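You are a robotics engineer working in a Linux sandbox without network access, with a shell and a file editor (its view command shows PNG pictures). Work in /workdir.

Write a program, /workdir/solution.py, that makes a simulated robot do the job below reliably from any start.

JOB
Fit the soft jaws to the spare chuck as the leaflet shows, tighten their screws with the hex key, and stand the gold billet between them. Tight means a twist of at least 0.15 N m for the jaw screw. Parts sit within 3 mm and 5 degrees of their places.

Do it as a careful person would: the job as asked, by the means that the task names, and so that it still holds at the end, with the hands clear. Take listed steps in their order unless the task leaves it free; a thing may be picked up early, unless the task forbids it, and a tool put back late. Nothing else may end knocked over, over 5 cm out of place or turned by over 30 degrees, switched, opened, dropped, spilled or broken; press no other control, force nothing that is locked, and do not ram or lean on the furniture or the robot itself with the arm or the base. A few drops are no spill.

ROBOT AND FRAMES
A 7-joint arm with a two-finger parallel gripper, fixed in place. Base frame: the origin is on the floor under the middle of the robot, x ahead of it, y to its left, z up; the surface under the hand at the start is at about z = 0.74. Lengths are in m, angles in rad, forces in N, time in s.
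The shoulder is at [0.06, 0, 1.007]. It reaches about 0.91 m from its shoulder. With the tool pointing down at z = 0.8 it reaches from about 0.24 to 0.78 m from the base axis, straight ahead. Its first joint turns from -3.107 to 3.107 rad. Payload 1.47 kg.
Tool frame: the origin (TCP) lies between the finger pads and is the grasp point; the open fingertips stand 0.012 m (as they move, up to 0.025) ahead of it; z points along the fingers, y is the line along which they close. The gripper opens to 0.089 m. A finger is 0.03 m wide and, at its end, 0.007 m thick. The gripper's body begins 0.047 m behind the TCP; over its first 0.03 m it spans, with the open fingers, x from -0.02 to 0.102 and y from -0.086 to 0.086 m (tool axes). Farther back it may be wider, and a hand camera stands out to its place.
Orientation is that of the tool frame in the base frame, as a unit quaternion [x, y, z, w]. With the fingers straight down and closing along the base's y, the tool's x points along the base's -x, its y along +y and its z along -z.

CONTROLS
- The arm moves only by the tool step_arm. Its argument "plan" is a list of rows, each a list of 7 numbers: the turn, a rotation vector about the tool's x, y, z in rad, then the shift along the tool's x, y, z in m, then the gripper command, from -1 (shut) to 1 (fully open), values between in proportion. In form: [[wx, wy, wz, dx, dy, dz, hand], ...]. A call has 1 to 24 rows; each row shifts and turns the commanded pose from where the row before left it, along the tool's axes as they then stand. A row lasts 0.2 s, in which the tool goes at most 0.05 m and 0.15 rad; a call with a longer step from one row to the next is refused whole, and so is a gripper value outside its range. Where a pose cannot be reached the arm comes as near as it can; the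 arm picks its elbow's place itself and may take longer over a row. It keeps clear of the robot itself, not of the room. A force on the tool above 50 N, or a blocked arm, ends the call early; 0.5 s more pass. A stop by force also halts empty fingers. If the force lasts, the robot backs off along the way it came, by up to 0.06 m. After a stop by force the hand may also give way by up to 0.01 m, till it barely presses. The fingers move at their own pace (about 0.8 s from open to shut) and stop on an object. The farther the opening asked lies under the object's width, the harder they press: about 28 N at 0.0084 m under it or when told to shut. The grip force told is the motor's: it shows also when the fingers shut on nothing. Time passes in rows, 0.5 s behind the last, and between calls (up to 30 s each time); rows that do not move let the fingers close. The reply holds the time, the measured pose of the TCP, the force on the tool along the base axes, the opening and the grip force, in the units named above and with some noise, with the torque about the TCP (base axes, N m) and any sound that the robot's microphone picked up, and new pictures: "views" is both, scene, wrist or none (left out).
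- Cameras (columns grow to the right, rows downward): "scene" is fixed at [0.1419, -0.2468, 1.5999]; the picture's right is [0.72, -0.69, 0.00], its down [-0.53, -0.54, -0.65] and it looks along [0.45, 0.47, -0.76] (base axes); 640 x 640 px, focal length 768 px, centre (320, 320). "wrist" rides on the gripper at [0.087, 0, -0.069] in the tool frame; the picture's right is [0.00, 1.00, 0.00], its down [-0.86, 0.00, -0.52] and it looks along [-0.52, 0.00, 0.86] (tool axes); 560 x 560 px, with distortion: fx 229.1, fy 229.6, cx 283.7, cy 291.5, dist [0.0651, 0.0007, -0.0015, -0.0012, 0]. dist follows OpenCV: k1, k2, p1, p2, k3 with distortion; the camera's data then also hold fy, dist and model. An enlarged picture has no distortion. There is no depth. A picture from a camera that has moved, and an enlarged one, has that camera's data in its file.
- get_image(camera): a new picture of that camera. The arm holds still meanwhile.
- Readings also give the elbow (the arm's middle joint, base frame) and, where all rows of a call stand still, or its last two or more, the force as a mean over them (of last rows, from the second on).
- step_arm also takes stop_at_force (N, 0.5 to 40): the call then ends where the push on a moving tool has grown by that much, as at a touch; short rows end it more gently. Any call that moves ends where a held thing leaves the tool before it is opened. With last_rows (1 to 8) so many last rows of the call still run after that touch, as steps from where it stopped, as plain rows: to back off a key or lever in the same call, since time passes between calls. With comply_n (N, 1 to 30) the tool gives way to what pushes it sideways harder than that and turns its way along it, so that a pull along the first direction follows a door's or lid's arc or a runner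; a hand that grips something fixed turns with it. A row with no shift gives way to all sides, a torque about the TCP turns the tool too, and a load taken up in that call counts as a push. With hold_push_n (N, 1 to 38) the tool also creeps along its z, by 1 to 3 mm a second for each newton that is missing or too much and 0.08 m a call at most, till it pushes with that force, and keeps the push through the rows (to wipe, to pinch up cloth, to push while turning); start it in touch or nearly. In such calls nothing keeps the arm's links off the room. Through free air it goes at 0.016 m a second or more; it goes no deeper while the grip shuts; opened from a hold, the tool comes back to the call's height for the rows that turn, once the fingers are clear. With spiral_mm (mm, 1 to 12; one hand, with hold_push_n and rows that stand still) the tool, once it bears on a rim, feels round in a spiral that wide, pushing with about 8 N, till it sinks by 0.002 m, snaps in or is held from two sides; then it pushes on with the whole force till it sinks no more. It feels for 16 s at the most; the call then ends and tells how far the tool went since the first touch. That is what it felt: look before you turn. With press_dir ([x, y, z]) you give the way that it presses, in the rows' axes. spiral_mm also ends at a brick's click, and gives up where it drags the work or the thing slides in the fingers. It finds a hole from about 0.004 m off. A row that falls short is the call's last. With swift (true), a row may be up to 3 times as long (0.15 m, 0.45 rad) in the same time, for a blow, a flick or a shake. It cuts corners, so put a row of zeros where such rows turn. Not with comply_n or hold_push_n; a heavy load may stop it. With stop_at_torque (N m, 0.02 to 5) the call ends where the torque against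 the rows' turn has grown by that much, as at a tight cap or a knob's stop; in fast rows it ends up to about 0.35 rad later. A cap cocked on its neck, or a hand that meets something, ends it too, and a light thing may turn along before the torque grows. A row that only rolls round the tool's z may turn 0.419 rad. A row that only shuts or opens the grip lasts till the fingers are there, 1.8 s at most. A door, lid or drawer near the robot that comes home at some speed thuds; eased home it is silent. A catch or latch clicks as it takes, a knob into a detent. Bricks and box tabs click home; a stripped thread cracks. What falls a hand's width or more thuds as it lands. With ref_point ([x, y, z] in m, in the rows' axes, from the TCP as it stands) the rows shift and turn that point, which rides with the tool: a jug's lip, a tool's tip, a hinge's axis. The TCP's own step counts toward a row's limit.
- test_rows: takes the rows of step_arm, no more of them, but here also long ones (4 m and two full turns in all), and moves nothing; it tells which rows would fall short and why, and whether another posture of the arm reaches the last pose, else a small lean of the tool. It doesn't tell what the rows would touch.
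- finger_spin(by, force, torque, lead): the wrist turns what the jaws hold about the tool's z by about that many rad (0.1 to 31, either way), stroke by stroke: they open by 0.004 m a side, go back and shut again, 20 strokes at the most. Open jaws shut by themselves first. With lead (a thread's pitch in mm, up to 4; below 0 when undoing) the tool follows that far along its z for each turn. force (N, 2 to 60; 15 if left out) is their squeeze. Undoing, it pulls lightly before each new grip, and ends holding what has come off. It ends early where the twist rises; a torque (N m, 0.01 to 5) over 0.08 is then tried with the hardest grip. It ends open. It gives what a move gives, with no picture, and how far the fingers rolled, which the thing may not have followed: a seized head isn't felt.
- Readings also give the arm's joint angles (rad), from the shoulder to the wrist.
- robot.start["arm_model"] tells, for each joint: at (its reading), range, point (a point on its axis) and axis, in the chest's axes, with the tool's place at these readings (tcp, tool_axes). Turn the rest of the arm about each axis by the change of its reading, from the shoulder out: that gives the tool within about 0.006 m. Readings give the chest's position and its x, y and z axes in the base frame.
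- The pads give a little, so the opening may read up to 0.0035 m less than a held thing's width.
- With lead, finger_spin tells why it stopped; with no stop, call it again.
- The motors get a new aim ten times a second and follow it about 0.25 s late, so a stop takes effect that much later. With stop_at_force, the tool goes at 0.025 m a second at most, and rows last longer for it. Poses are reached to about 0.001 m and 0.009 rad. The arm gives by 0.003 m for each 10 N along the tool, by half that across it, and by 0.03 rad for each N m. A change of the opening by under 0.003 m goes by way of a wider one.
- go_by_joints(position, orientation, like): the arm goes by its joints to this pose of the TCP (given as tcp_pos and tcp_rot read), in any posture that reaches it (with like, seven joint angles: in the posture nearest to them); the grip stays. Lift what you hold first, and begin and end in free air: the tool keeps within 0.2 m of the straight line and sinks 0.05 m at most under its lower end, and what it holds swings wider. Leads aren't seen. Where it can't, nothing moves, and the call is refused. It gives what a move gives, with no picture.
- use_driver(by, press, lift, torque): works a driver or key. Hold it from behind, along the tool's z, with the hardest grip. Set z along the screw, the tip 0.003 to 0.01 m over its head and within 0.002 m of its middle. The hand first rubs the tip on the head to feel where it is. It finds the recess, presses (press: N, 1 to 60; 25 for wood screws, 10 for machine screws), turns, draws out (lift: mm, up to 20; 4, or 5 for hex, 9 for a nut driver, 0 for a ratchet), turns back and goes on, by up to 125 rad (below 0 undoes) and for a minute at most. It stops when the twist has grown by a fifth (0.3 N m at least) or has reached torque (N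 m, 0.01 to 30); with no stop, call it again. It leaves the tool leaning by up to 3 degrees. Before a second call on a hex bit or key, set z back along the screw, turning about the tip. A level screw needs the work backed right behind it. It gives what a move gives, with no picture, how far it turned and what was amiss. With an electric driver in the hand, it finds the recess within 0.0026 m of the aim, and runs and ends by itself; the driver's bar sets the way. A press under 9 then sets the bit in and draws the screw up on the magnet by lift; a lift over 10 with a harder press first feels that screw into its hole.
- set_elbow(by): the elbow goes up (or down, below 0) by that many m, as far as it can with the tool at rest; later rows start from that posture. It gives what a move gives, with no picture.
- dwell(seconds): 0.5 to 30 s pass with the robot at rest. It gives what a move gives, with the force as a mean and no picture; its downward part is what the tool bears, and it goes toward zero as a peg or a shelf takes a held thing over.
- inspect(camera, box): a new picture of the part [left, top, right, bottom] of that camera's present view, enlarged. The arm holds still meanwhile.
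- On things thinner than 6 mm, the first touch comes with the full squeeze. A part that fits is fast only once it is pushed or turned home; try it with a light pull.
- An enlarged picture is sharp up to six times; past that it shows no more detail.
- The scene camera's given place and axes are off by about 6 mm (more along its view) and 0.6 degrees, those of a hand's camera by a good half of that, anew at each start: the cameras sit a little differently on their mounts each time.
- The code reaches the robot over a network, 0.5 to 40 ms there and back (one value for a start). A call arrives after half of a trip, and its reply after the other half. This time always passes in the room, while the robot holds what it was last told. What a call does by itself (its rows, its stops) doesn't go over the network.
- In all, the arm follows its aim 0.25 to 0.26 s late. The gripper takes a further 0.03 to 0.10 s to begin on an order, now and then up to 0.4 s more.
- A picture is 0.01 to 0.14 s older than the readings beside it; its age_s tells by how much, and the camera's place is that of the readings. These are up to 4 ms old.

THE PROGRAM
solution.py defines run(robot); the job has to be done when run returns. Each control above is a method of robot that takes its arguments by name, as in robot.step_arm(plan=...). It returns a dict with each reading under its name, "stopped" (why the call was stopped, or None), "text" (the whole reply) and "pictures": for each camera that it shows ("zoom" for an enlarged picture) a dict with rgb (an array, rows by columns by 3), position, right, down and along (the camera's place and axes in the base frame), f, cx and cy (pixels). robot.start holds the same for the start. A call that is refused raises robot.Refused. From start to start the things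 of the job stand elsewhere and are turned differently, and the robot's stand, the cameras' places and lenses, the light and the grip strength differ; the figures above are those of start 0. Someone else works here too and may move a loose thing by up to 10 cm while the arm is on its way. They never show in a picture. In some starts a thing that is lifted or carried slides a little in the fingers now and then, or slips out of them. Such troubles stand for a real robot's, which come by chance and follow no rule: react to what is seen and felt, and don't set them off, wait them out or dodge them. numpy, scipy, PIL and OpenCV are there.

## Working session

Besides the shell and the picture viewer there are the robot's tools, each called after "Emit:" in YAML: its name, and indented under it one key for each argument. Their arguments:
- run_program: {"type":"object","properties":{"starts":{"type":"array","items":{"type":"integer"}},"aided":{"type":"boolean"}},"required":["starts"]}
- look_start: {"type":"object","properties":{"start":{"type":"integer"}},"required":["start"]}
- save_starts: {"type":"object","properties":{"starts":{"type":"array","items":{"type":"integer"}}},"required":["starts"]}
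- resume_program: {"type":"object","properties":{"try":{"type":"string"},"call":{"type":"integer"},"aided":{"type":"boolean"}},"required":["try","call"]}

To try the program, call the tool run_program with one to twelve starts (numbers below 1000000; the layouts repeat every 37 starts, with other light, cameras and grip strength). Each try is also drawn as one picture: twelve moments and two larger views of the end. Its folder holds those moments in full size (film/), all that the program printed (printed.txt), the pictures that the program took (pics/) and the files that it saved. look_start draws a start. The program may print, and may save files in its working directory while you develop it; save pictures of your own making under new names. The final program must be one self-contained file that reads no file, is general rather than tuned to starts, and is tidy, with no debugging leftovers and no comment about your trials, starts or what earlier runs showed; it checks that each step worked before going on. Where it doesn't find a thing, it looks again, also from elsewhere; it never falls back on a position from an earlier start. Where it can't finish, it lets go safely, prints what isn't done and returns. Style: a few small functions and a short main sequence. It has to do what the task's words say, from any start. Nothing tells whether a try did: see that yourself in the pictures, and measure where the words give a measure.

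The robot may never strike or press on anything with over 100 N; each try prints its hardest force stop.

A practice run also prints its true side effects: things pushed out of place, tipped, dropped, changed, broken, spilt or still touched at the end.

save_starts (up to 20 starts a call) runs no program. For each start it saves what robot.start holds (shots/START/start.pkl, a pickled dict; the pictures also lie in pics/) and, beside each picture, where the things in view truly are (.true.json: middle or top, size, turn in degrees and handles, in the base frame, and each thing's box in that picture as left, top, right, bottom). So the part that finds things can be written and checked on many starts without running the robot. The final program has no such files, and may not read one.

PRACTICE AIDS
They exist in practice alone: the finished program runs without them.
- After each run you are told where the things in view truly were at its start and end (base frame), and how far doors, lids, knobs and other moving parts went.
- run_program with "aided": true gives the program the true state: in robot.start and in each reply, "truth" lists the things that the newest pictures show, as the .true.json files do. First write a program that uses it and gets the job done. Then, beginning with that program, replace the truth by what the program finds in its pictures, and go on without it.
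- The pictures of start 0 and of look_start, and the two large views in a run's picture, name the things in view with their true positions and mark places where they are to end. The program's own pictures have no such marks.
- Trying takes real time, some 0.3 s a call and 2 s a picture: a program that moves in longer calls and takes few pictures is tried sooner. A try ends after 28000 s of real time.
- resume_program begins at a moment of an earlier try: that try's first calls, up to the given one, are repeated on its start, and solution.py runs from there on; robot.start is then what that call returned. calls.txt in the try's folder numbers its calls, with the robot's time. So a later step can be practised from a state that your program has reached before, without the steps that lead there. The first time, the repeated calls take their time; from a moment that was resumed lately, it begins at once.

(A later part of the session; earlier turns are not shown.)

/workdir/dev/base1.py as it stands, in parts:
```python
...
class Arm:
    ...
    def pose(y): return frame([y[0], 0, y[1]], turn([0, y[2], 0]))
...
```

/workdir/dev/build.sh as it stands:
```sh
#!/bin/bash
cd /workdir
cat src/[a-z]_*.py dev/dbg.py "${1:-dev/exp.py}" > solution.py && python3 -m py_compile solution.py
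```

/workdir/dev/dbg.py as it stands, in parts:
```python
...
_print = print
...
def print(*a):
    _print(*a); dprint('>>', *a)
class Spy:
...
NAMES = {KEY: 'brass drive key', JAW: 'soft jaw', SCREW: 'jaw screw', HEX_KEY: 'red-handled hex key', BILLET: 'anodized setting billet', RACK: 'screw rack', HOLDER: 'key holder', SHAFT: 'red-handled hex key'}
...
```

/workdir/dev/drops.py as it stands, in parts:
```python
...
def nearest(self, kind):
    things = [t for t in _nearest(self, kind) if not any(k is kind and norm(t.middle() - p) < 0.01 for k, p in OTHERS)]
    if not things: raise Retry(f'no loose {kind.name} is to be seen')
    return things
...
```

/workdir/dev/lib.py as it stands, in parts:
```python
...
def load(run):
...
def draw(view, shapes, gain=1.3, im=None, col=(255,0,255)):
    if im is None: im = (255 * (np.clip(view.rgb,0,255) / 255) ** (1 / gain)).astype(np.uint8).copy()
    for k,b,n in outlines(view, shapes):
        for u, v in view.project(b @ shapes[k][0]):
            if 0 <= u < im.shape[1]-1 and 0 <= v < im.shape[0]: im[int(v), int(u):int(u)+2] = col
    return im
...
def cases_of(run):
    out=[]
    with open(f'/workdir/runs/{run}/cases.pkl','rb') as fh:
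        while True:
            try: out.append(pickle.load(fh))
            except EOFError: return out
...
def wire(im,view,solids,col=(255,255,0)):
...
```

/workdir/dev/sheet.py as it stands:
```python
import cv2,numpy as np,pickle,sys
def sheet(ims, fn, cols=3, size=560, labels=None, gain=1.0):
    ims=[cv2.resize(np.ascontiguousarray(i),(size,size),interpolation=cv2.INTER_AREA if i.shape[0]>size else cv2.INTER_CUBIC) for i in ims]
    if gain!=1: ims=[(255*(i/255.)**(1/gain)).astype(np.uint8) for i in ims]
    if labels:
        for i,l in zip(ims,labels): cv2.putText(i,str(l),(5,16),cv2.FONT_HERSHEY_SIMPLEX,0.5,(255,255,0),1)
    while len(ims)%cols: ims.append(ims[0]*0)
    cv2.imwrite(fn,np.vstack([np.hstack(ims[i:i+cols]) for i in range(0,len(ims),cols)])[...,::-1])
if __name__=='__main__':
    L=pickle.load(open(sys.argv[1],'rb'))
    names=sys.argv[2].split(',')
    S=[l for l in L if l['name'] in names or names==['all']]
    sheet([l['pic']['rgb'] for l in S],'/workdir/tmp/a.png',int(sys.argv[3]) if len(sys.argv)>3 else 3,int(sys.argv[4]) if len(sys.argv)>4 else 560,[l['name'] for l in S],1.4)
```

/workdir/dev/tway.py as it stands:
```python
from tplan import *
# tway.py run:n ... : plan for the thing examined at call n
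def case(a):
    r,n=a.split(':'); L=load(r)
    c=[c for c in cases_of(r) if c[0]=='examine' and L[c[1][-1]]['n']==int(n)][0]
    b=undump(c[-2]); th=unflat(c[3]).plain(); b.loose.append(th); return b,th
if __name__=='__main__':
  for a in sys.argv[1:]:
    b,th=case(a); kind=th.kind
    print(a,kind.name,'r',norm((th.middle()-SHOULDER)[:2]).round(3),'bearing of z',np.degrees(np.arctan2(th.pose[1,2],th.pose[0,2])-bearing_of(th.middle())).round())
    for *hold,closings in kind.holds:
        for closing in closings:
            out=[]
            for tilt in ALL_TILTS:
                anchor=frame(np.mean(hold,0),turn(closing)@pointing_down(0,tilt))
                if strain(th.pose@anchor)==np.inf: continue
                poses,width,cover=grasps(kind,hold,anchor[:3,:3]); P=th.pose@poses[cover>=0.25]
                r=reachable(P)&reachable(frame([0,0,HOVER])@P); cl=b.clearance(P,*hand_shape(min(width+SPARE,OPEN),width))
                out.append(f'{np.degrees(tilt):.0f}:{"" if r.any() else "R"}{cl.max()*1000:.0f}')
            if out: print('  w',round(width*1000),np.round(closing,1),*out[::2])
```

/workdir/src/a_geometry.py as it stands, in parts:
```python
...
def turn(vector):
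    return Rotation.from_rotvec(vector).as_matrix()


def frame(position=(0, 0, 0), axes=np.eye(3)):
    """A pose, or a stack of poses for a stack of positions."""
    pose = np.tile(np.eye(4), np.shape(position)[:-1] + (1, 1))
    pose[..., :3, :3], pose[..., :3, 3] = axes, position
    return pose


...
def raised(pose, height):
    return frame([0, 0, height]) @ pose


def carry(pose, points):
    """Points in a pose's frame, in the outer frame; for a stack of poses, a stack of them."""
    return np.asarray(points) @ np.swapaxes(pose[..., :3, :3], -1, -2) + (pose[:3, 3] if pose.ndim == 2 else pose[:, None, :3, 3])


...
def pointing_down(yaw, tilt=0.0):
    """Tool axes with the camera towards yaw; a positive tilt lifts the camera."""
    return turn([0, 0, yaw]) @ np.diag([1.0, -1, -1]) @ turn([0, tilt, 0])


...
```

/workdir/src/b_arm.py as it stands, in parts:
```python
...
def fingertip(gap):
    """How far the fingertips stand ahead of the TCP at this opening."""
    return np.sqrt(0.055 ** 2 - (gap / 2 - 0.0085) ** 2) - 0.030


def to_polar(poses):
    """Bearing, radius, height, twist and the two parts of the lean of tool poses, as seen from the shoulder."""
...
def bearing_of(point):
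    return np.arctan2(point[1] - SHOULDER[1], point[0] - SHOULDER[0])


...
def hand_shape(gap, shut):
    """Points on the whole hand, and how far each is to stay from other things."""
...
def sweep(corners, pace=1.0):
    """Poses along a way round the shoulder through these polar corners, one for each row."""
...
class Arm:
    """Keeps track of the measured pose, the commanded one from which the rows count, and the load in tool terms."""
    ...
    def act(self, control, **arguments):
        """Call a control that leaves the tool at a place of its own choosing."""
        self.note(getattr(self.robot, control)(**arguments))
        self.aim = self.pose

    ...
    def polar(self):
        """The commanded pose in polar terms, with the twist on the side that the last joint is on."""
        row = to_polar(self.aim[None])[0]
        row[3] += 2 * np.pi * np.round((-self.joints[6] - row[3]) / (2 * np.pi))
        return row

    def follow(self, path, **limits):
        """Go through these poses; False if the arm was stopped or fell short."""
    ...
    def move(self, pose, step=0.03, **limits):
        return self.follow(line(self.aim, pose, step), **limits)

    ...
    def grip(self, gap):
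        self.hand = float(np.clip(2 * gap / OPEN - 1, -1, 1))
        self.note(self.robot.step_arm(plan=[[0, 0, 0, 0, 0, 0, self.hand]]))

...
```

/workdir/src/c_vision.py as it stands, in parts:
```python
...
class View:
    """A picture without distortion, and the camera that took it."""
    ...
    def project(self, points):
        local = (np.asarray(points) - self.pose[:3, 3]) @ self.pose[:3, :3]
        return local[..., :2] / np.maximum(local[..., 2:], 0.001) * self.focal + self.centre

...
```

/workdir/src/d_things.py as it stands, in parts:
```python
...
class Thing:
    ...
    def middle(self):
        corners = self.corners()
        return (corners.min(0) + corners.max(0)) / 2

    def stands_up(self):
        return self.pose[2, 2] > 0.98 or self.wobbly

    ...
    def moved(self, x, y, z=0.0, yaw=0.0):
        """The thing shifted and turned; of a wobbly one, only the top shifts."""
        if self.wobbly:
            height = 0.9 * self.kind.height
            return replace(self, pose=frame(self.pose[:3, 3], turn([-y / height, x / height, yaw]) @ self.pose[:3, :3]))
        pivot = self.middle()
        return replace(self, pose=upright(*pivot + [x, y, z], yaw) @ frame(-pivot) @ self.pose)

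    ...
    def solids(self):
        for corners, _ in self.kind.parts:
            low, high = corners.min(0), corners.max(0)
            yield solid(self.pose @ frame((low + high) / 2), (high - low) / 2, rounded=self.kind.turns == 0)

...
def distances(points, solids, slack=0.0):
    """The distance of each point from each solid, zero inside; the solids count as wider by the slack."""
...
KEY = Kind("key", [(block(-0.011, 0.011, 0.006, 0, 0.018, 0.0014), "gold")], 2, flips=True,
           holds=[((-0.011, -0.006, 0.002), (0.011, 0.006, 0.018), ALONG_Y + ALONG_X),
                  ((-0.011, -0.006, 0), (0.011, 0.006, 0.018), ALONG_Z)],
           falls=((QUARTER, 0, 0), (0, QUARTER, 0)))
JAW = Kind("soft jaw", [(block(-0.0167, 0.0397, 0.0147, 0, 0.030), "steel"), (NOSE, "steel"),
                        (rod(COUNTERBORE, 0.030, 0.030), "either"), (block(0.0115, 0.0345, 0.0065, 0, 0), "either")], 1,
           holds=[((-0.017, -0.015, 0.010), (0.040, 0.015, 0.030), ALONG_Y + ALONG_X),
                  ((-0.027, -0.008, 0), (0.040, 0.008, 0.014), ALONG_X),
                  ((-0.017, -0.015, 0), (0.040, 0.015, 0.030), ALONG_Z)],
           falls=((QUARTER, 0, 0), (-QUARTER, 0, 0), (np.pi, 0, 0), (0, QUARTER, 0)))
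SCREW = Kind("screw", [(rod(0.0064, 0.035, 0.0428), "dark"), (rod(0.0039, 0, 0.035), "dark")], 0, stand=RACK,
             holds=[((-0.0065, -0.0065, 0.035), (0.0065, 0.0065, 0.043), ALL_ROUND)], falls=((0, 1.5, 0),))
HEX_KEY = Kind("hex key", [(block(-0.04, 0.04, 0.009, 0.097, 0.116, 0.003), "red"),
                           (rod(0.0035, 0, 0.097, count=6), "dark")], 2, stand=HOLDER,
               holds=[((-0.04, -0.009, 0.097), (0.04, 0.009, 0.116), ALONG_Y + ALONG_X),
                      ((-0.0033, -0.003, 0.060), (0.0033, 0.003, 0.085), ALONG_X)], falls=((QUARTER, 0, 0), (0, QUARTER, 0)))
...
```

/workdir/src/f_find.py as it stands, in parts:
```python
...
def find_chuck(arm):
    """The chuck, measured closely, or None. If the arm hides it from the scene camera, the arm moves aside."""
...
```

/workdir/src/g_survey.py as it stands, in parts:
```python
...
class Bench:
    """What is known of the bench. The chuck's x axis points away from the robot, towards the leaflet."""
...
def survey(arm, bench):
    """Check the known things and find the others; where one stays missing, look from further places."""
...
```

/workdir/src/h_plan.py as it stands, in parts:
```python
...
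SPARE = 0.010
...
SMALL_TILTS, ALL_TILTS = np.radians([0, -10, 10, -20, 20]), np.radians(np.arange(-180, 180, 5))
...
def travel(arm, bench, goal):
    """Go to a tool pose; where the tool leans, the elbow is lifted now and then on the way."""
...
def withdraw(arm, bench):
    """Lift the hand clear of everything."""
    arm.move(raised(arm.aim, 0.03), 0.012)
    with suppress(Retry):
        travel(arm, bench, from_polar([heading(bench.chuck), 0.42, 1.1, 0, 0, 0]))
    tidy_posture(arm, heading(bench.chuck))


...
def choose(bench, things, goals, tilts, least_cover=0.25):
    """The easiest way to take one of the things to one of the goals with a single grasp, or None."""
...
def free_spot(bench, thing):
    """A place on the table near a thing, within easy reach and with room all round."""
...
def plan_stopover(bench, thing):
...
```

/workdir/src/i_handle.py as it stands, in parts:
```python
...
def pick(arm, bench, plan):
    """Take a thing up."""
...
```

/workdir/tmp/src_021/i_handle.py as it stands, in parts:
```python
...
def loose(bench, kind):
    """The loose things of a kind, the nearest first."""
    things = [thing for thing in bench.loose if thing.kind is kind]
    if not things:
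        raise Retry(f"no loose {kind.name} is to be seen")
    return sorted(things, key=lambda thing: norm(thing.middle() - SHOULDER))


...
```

View /workdir/tmp/a.png

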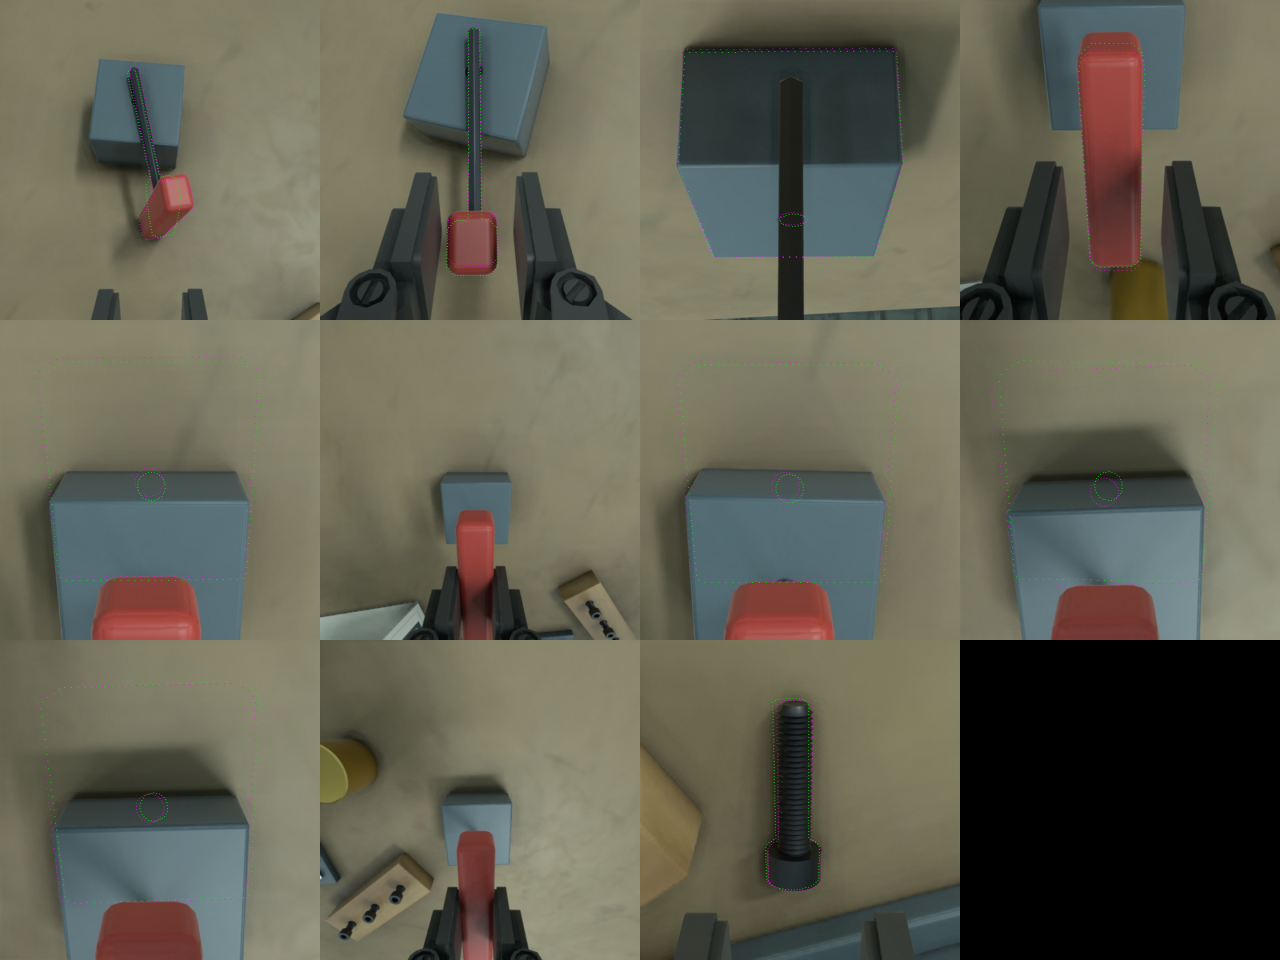

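```bash
cd /workdir/dev; python3 - <<'EOF'
from lib import *
L=load('030_start8')
for l in L:
  if l['n']>520:
    print(l['n'],l['tcp'],l['gap'],[(t['centre'],t.get('tilt')) for t in l['truth'] if 'hex' in t['name']])
EOF
dev/lg 2>/dev/null; ../dev/lg 030_start8 580 600 200; grep -A12 "^38[56] " ../runs/030_start4/dbg.txt | head -30
```

```text
523 [-0.0469, -0.5661, 0.8777] 0.0181 [([-0.053, -0.565, 0.825], 1)]
527 [-0.0949, -0.5418, 0.8905] 0.0181 [([-0.102, -0.541, 0.838], 1)]
548 [-0.0982, -0.5561, 0.9036] 0.028 [([-0.104, -0.556, 0.804], 2)]
555 [-0.1032, -0.5552, 0.8933] 0.028 [([-0.104, -0.556, 0.804], 2)]
564 [-0.0663, -0.5605, 0.9047] 0.0179 [([-0.069, -0.561, 0.835], 3)]
566 [-0.0663, -0.5605, 0.9046] 0.0179 [([-0.068, -0.561, 0.835], 3)]
569 [-0.0297, -0.5688, 0.9072] 0.0179 [([-0.032, -0.569, 0.837], 3)]
571 [-0.0296, -0.5688, 0.9072] 0.0179 [([-0.032, -0.569, 0.837], 3)]
574 [-0.0266, -0.5312, 0.9053] 0.0179 [([-0.026, -0.533, 0.835], 3)]
576 [-0.0266, -0.5312, 0.9053] 0.0179 [([-0.026, -0.533, 0.835], 3)]
579 [-0.0202, -0.4934, 0.9043] 0.0179 [([-0.02, -0.496, 0.835], 3)]
581 [-0.0202, -0.4934, 0.9042] 0.0179 [([-0.02, -0.496, 0.834], 3)]
583 t966   lowered [-3.  -1.7 31.2] F [0.4, 0.6, 1.2]
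586 t969   lowered [-1.3 -0.7 30.7] F [-1.7, -0.4, 1.6]
589 t972   lowered [ 0.7  1.  31.5] F [0.0, -0.8, 0.7]
592 t975   lowered [ 0.5 -2.6 30.4] F [0.0, 0.0, 0.3]
```

```bash
cd /workdir/dev; python3 - <<'EOF'
from tway import *
ims=[]
for a,n2 in (('030_start4:374',382),('030_start5:524',532)):
    b,th=case(a); plan=plan_stopover(b,th); P=th.pose@plan.grasp
    print('tilt',np.degrees(np.arccos(-P[2,2])).round(),'tcp in chuck',((inv(b.chuck)@P)[:3,3]*1000).round(1),'axes',(inv(b.chuck)@P)[:3,:3].round(2).tolist())
    pts,m=hand_shape(plan.width+SPARE,plan.width); D=distances(carry(P,pts),b.solids())
    print((D.min(0)*1000).round(1)[:12], 'lowest z over table',(carry(P,pts)[:,2].min()-b.table)*1000, b.table)
    L=load(a.split(':')[0]); c=[c for c in cases_of(a.split(':')[0]) if c[0]=='examine'][0]
    for l in L:
        if int(a.split(':')[1])-10<l['n']<n2+3:
            v=View(l['pic'],c[-1]); im=draw(v,[]); ims.append(wire(im,v,b.fixed[1:2]))
sheet(ims,'../tmp/a.png',3,420)
EOF
```

```text
tilt 1.0 tcp in chuck [-117.2  -29.3  -37.3] axes [[-0.95, 0.3, -0.02], [0.3, 0.95, 0.0], [0.02, -0.0, -1.0]]
[  3.5   6.7  38.   82.7 161.3 167.4   3.7  80.7  28.7  32.6  20.   87.5] lowest z over table 3.5349946493932194 0.7398584743173062
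tilt 56.0 tcp in chuck [-133.3  -25.7  -37.2] axes [[0.13, -0.97, 0.19], [-0.55, -0.23, -0.81], [0.83, -0.0, -0.56]]
[  2.4  14.1  42.8  23.2 180.7 159.8   6.6 110.8  32.4  45.7  23.3 122.5] lowest z over table 2.385257129809193 0.7398723332397781
```

View /workdir/tmp/a.png

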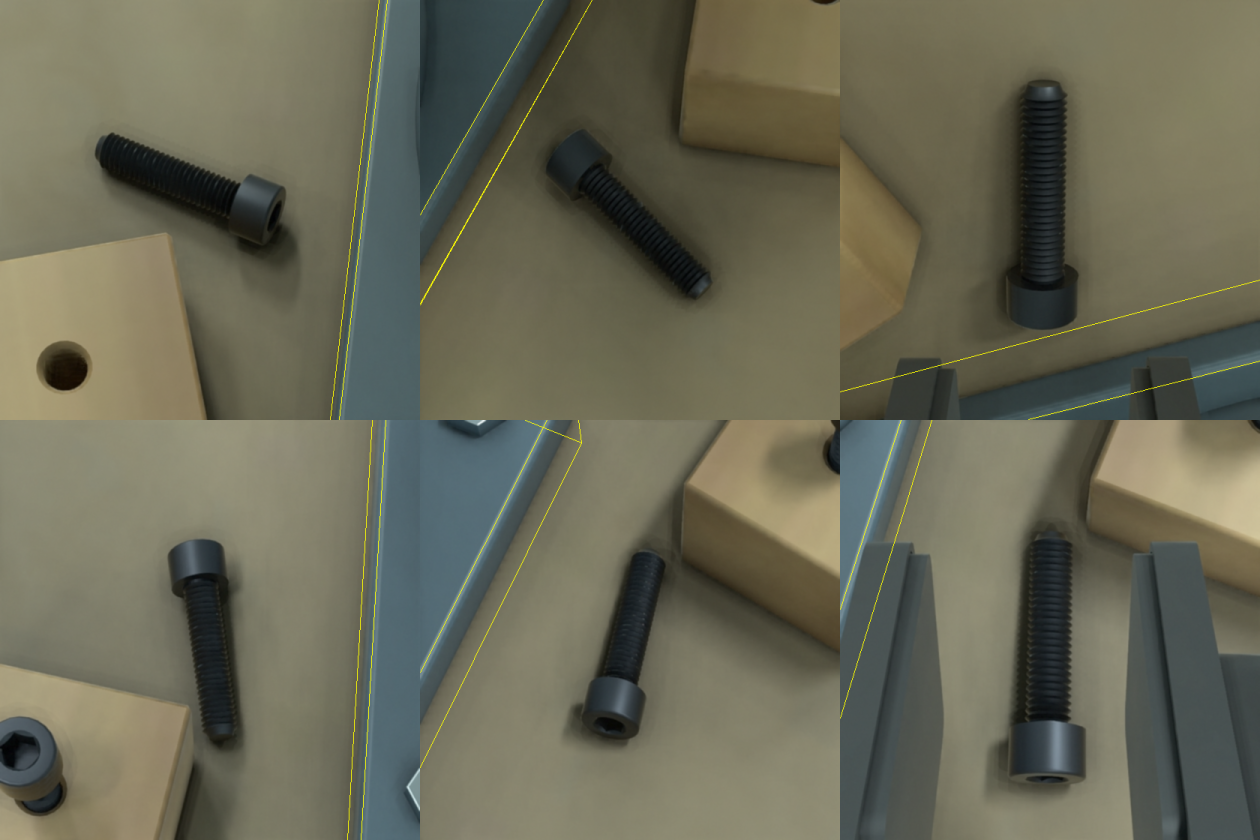

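```bash
cd /workdir/dev; python3 - <<'EOF'
from tway import *
for a,n2 in (('030_start4:374',382),('030_start5:524',532)):
    b,th=case(a); plan=plan_stopover(b,th); P=th.pose@plan.grasp
    pts,m=hand_shape(plan.width+SPARE,plan.width); D=distances(carry(P,pts),b.solids())
    for j in np.argsort(D.min(0))[:5]:
        i=D[:,j].argmin(); print(j,(D[i,j]*1000).round(1),pts[i]*1000,carry(inv(b.chuck)@P,pts[i])*1000, b.solids()[j][1]*1000)
    L=load(a.split(':')[0])
    for l in L:
        if n2-3<l['n']<n2+3: print(l['n'],(inv(b.chuck)@frame(l['tcp'],Rotation.from_quat(l['rot']).as_matrix())).round(3))
EOF
cat ../runs/030_start4/calls.txt | sed -n 382,390p; cat ../runs/030_start5/calls.txt | sed -n 530,542p; head -c 600 ../runs/030_start4/printed.txt
```

```text
0 3.5 [-15.    11.5   24.96] [-99.86 -22.67 -62.47] [2000. 2000.  500.]
6 3.7 [-18.    36.5  -25.04] [-88.72   0.04 -12.52] [85. 85. 66.]
38 3.8 [ 15.   -24.5    4.96] [-138.95  -48.12  -41.97] [70. 25. 14.]
42 5.4 [ 0.   11.5  24.96] [-114.17  -18.17  -62.22] [6.4 6.4 3.9]
1 6.7 [-15.    18.5   18.96] [-97.66 -16.02 -56.47] [ 91. 104.  13.]
382 [[-0.95  0.3  -0.01 -0.12]
 [ 0.3   0.95  0.01 -0.03]
 [ 0.01  0.01 -1.    0.01]
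 [ 0.    0.    0.    1.  ]]
0 2.4 [-15.    11.5   24.96] [-141.71  -40.28  -63.61] [2000. 2000.  500.]
40 5.2 [-15.    11.5   18.96] [-142.84  -35.44  -60.25] [6.4 6.4 3.9]
6 6.6 [ 20.  -53.5 -47. ] [-87.42  13.37   5.68] [85. 85. 66.]
41 7.8 [ -7.5  -11.5   24.96] [-118.36  -39.18  -57.4 ] [ 3.9  3.9 17.5]
1 14.1 [-18.   -36.5  -13.04] [-102.44    2.86  -44.82] [ 91. 104.  13.]
382 696.2 s inspect
383 697.1 s step_arm
384 699.2 s step_arm
385 700.4 s step_arm
386 705.6 s step_arm
387 706.6 s step_arm
388 710.5 s step_arm
389 711.6 s dwell
390 711.6 s inspect
530 993.1 s step_arm
531 994.3 s step_arm
532 996.5 s step_arm
533 998.7 s step_arm
534 999.6 s step_arm
535 1000.6 s step_arm
536 1003.8 s step_arm
537 1004.8 s dwell
538 1004.8 s inspect
539 1006.9 s step_arm
540 1007.9 s dwell
541 1007.9 s inspect
542 1010.6 s step_arm
soft jaw:ok(47c 266s) soft jaw:ok(56c 316s) screw:ok(147c 300s) screw:FAIL(173c 660s)
```

```bash
cd /workdir; cat > tmp/x.py <<'EOF'
def truth_of(arm, kind, near):
    T = [t for t in arm.robot._r.get_image(camera='wrist')['truth'] if t['name'] == NAMES[kind]]
    t = min(T, key=lambda t: norm(t['centre'] - near)) if T else None
    return t and (np.array(t['centre']), t['yaw'], t.get('tilt'))
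def try_drag(arm, bench, thing, tilt, twist, force, way):
    main = carry(thing.pose, thing.kind.parts[0][0]); top = np.r_[main.mean(0)[:2], main[:, 2].max()]
    axes = pointing_down(bearing_of(top) + twist, tilt)
    tip = np.array([-0.015 * np.sign(tilt), 0, fingertip(0)])
    goal = frame(top - axes @ tip, axes)
    arm.grip(0); travel(arm, bench, raised(goal, 0.03))
    a = truth_of(arm, thing.kind, thing.middle())
    arm.move(raised(goal, -0.01), 0.005, stop_at_force=3); z0 = arm.pose[2, 3] - goal[2, 3]
    way = turn([0, 0, bearing_of(top)]) @ way
    step = arm.aim[:3, :3].T @ way / 12
    arm.act('step_arm', plan=[[0, 0, 0, 0, 0, 0, -1]] * 2 + [[0, 0, 0, *step.tolist(), -1]] * 12, hold_push_n=force, press_dir=(-arm.pose[2, :3]).tolist())
    F = arm.reply['contact_force']; z1 = arm.pose[2, 3] - goal[2, 3]
    arm.move(raised(arm.aim, 0.04))
    b = truth_of(arm, thing.kind, thing.middle() + way)
    _print(thing.kind.name, 'tilt', tilt, 'F', force, F, f'z {z0*1000:.1f} {z1*1000:.1f}', 'asked', (way * 1000).round(), 'got', a and b and (((b[0] - a[0]) * 1000).round(), b[1] - a[1], b[2]))
    bench.loose.remove(thing); thing = thing.moved(*(b[0] - a[0])[:2], 0, np.radians(b[1] - a[1])); bench.loose.append(thing)
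    return thing
def lay(arm, bench, kind):
    plan = choose(bench, bench.nearest(kind)[:1], bench.nearest(kind)[:1], SMALL_TILTS)
    pick(arm, bench, plan)
    spot = free_spot(bench, plan.thing)
    travel(arm, bench, frame(spot + [0, 0, kind.height + 0.04], pointing_down(bearing_of(spot) + 1.5, 0.6)))
    arm.move(raised(arm.aim, -0.08), 0.005, stop_at_force=3); arm.grip(0.06)
    withdraw(arm, bench); survey(arm, bench)
    return [t for t in bench.nearest(kind) if not t.stands_up()][0]
def run(robot):
    arm = Arm(Spy(robot))
    for gap, yaw in ((0.023, 0.8), (0.07, 0.8), (0.023, -0.8)):
        arm.grip(gap); arm.follow(sweep([arm.polar(), to_polar(frame([0.42, 0.1, 1.05], pointing_down(yaw))[None])[0]]))
        v = View(arm.robot.start['pictures']['scene']); p = v.project(carry(arm.pose, [0, 0, -0.04]))
        arm.robot.inspect(camera='scene', box=[int(x) for x in (*(p - 100), *(p + 100))])
    bench = Bench(find_chuck(arm)); withdraw(arm, bench); survey(arm, bench)
    for kind in (KEY, JAW, SCREW, HEX_KEY):
        th = lay(arm, bench, kind) if kind.stand else bench.nearest(kind)[0]
        for tilt, twist, force, way in ((0, 0, 4, [-0.03, 0, 0]), (0, 0, 4, [0, 0.02, 0]), (0.6, 0, 4, [-0.03, 0, 0]), (0.3, 0, 2, [0.03, 0, 0])):
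            with suppress(Retry): th = try_drag(arm, bench, th, tilt, twist, force, np.array(way))
EOF
dev/build.sh tmp/x.py
```

```text
(no output)
```

Emit:
run_program:
  starts: [3]
  aided: true

```text
start 3: the program ran to its end; ended at 425 s after 261 calls; force stops 0; side effects: none; picture: runs/031_start3/film.png
truly, at the start (base frame, m): brass drive key middle [0.504, 0.186, 0.749], turned -40.0 degrees; soft jaw middle [0.735, 0.214, 0.755], turned 10.0 degrees; brass drive key middle [0.466, 0.228, 0.749], turned -1.0 degrees; soft jaw middle [0.718, 0.323, 0.755], turned 11.0 degrees; brass drive key middle [0.652, 0.284, 0.749], turned 29.0 degrees; soft jaw middle [0.641, 0.405, 0.755], turned -179.0 degrees; anodized setting billet middle [0.726, -0.112, 0.77], turned 40.0 degrees; jaw screw middle [0.494, -0.105, 0.767], turned -62.0 degrees; jaw screw middle [0.515, -0.145, 0.767], turned -62.0 degrees; jaw screw middle [0.537, -0.186, 0.767], turned -62.0 degrees
truly, at the end (base frame, m): brass drive key middle [0.504, 0.186, 0.749], turned -40.0 degrees; soft jaw middle [0.656, 0.21, 0.755], turned 4.0 degrees; brass drive key middle [0.432, 0.231, 0.749], turned -1.0 degrees; soft jaw middle [0.718, 0.323, 0.755], turned 11.0 degrees; brass drive key middle [0.652, 0.284, 0.749], turned 29.0 degrees; soft jaw middle [0.641, 0.405, 0.755], turned -179.0 degrees; anodized setting billet middle [0.726, -0.112, 0.77], turned 40.0 degrees; jaw screw middle [0.492, -0.291, 0.745], turned -23.0 degrees; jaw screw middle [0.515, -0.145, 0.767], turned -62.0 degrees; jaw screw middle [0.537, -0.186, 0.767], turned -62.0 degrees; key holder middle [0.721, -0.207, 0.76], turned -113.0 degrees; red-handled hex key middle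 [0.599, -0.251, 0.749], turned -33.0 degrees; screw rack middle [0.515, -0.145, 0.754], turned -62.0 degrees
key tilt 0 F 4 [-0.2, 0.1, 3.1] z 0.3 0.3 asked [-26. -15.   0.] got (array([-23., -12.,   0.]), 0.0, 0)
key tilt 0 F 4 [0.0, -1.0, 3.9] z 0.2 0.4 asked [-10.  17.   0.] got (array([-9., 17.,  0.]), 0.0, 0)
key tilt 0.6 F 4 [0.4, -0.1, 5.4] z 0.4 0.4 asked [-25. -16.   0.] got (array([-22., -15.,   0.]), 0.0, 0)
key tilt 0.3 F 2 [0.4, -0.2, 1.3] z 0.2 0.2 asked [25. 16.  0.] got (array([20., 13.,  0.]), 0.0, 0)
soft jaw tilt 0 F 4 [2.5, 0.6, 5.1] z -9.5 -29.5 asked [-29.  -9.   0.] got (array([0., 0., 0.]), 0.0, 0)
soft jaw tilt 0 F 4 [1.4, -1.9, 4.4] z -14.7 -29.7 asked [-6. 19.  0.] got (array([0., 0., 0.]), 0.0, 0)
soft jaw tilt 0.6 F 4 [2.0, 1.2, 4.2] z -13.8 -29.7 asked [-29.  -9.   0.] got (array([-3.,  0.,  0.]), -1.0, 0)
soft jaw tilt 0.3 F 2 [-1.2, -0.2, 1.9] z -13.1 -29.5 asked [29.  9.  0.] got (array([0., 0., 0.]), 0.0, 0)
screw tilt 0 F 4 [0.2, -0.3, 5.7] z 0.8 0.1 asked [-24.  18.   0.] got (array([-11.,  10.,   0.]), 170.0, 85)
screw tilt 0 F 4 [-0.9, -1.5, 2.6] z -5.8 -12.8 asked [11. 17.  0.] got (array([1., 1., 0.]), 1.0, 85)
screw tilt 0.6 F 4 [1.6, -1.0, 4.0] z -6.0 -13.0 asked [-25.  16.   0.] got (array([-3.,  3.,  0.]), 1.0, 84)
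screw tilt 0.3 F 2 [-0.9, 0.1, -0.2] z -7.3 -10.2 asked [ 25. -16.   0.] got (array([ 9., -7.,  0.]), -162.0, 85)
hex key tilt 0 F 4 [-0.3, 0.8, 3.2] z 0.5 1.5 asked [-26.  15.   0.] got (array([-41.,  26., -31.]), 90.0, 90)
hex key tilt 0 F 4 [-0.1, 0.0, -0.5] z -12.1 -41.5 asked [ 9. 18.  0.] got (array([0., 0., 0.]), 0.0, 90)
hex key tilt 0.6 F 4 [0.3, -0.9, -0.1] z -8.6 -39.9 asked [-27.  13.   0.] got (array([0., 0., 0.]), 0.0, 90)
hex key tilt 0.3 F 2 [0.0, 0.6, -1.1] z -9.1 -24.6 asked [ 27. -13.   0.] got (array([0., 0., 0.]), 0.0, 90)
```

```bash
cd /workdir/dev; python3 - <<'EOF'
from lib import *
L=load('031_start3'); ims=[]
for l in L[:3]:
    v=View(l['pic']); P=frame(l['tcp'],Rotation.from_quat(l['rot']).as_matrix()); im=draw(v,[])
    im=cv2.resize(im,None,fx=1,fy=1)
    pts,m=hand_shape(l['gap'],l['gap'])
    for u,w in v.project(carry(P,pts)): cv2.circle(im,(int(u),int(w)),1,(255,0,255),-1)
    ims.append(im); print(im.shape)
sheet(ims,'../tmp/a.png',3,600)
EOF
```

```text
(640, 640, 3)
(640, 640, 3)
(640, 640, 3)
```

View /workdir/tmp/a.png

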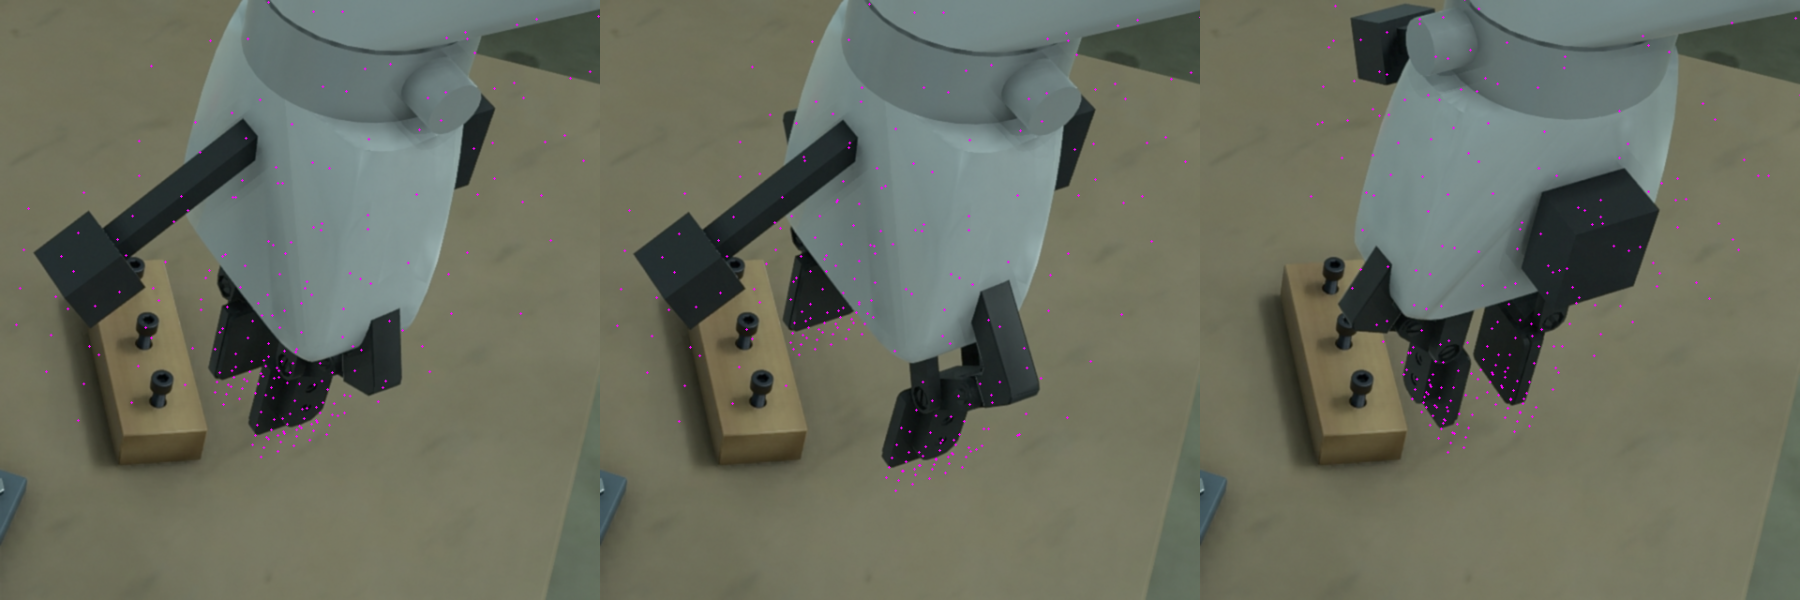

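```bash
cd /workdir/dev; python3 - <<'EOF'
from lib import *
L=load('031_start3'); ims=[]
for l in L[:3]:
    v=View(l['pic']); P=frame(l['tcp'],Rotation.from_quat(l['rot']).as_matrix()); im=draw(v,[],gain=2.2)
    y=l['gap']/2; tip=fingertip(l['gap'])
    off=np.array([-11,-24])
    for s in (-1,1):
      for x in (-0.015,0.015):
        prof=np.array([[0,0],[0.007,0],[0.007,-0.012],[0.013,-0.02],[0.013,-0.03],[0.025,-0.038],[0.025,-0.05],[0.040,-0.052],[0.042,-0.072]])
        p=v.project(carry(P,np.c_[np.full(len(prof),x),s*(y+prof[:,0]),tip+prof[:,1]]))+off
        cv2.polylines(im,[p.astype(np.int32)],False,(255,0,255) if x<0 else (0,255,0),1)
    ims.append(im[220:540,160:480])
sheet(ims,'../tmp/a.png',3,560)
EOF
```

```text
(no output)
```

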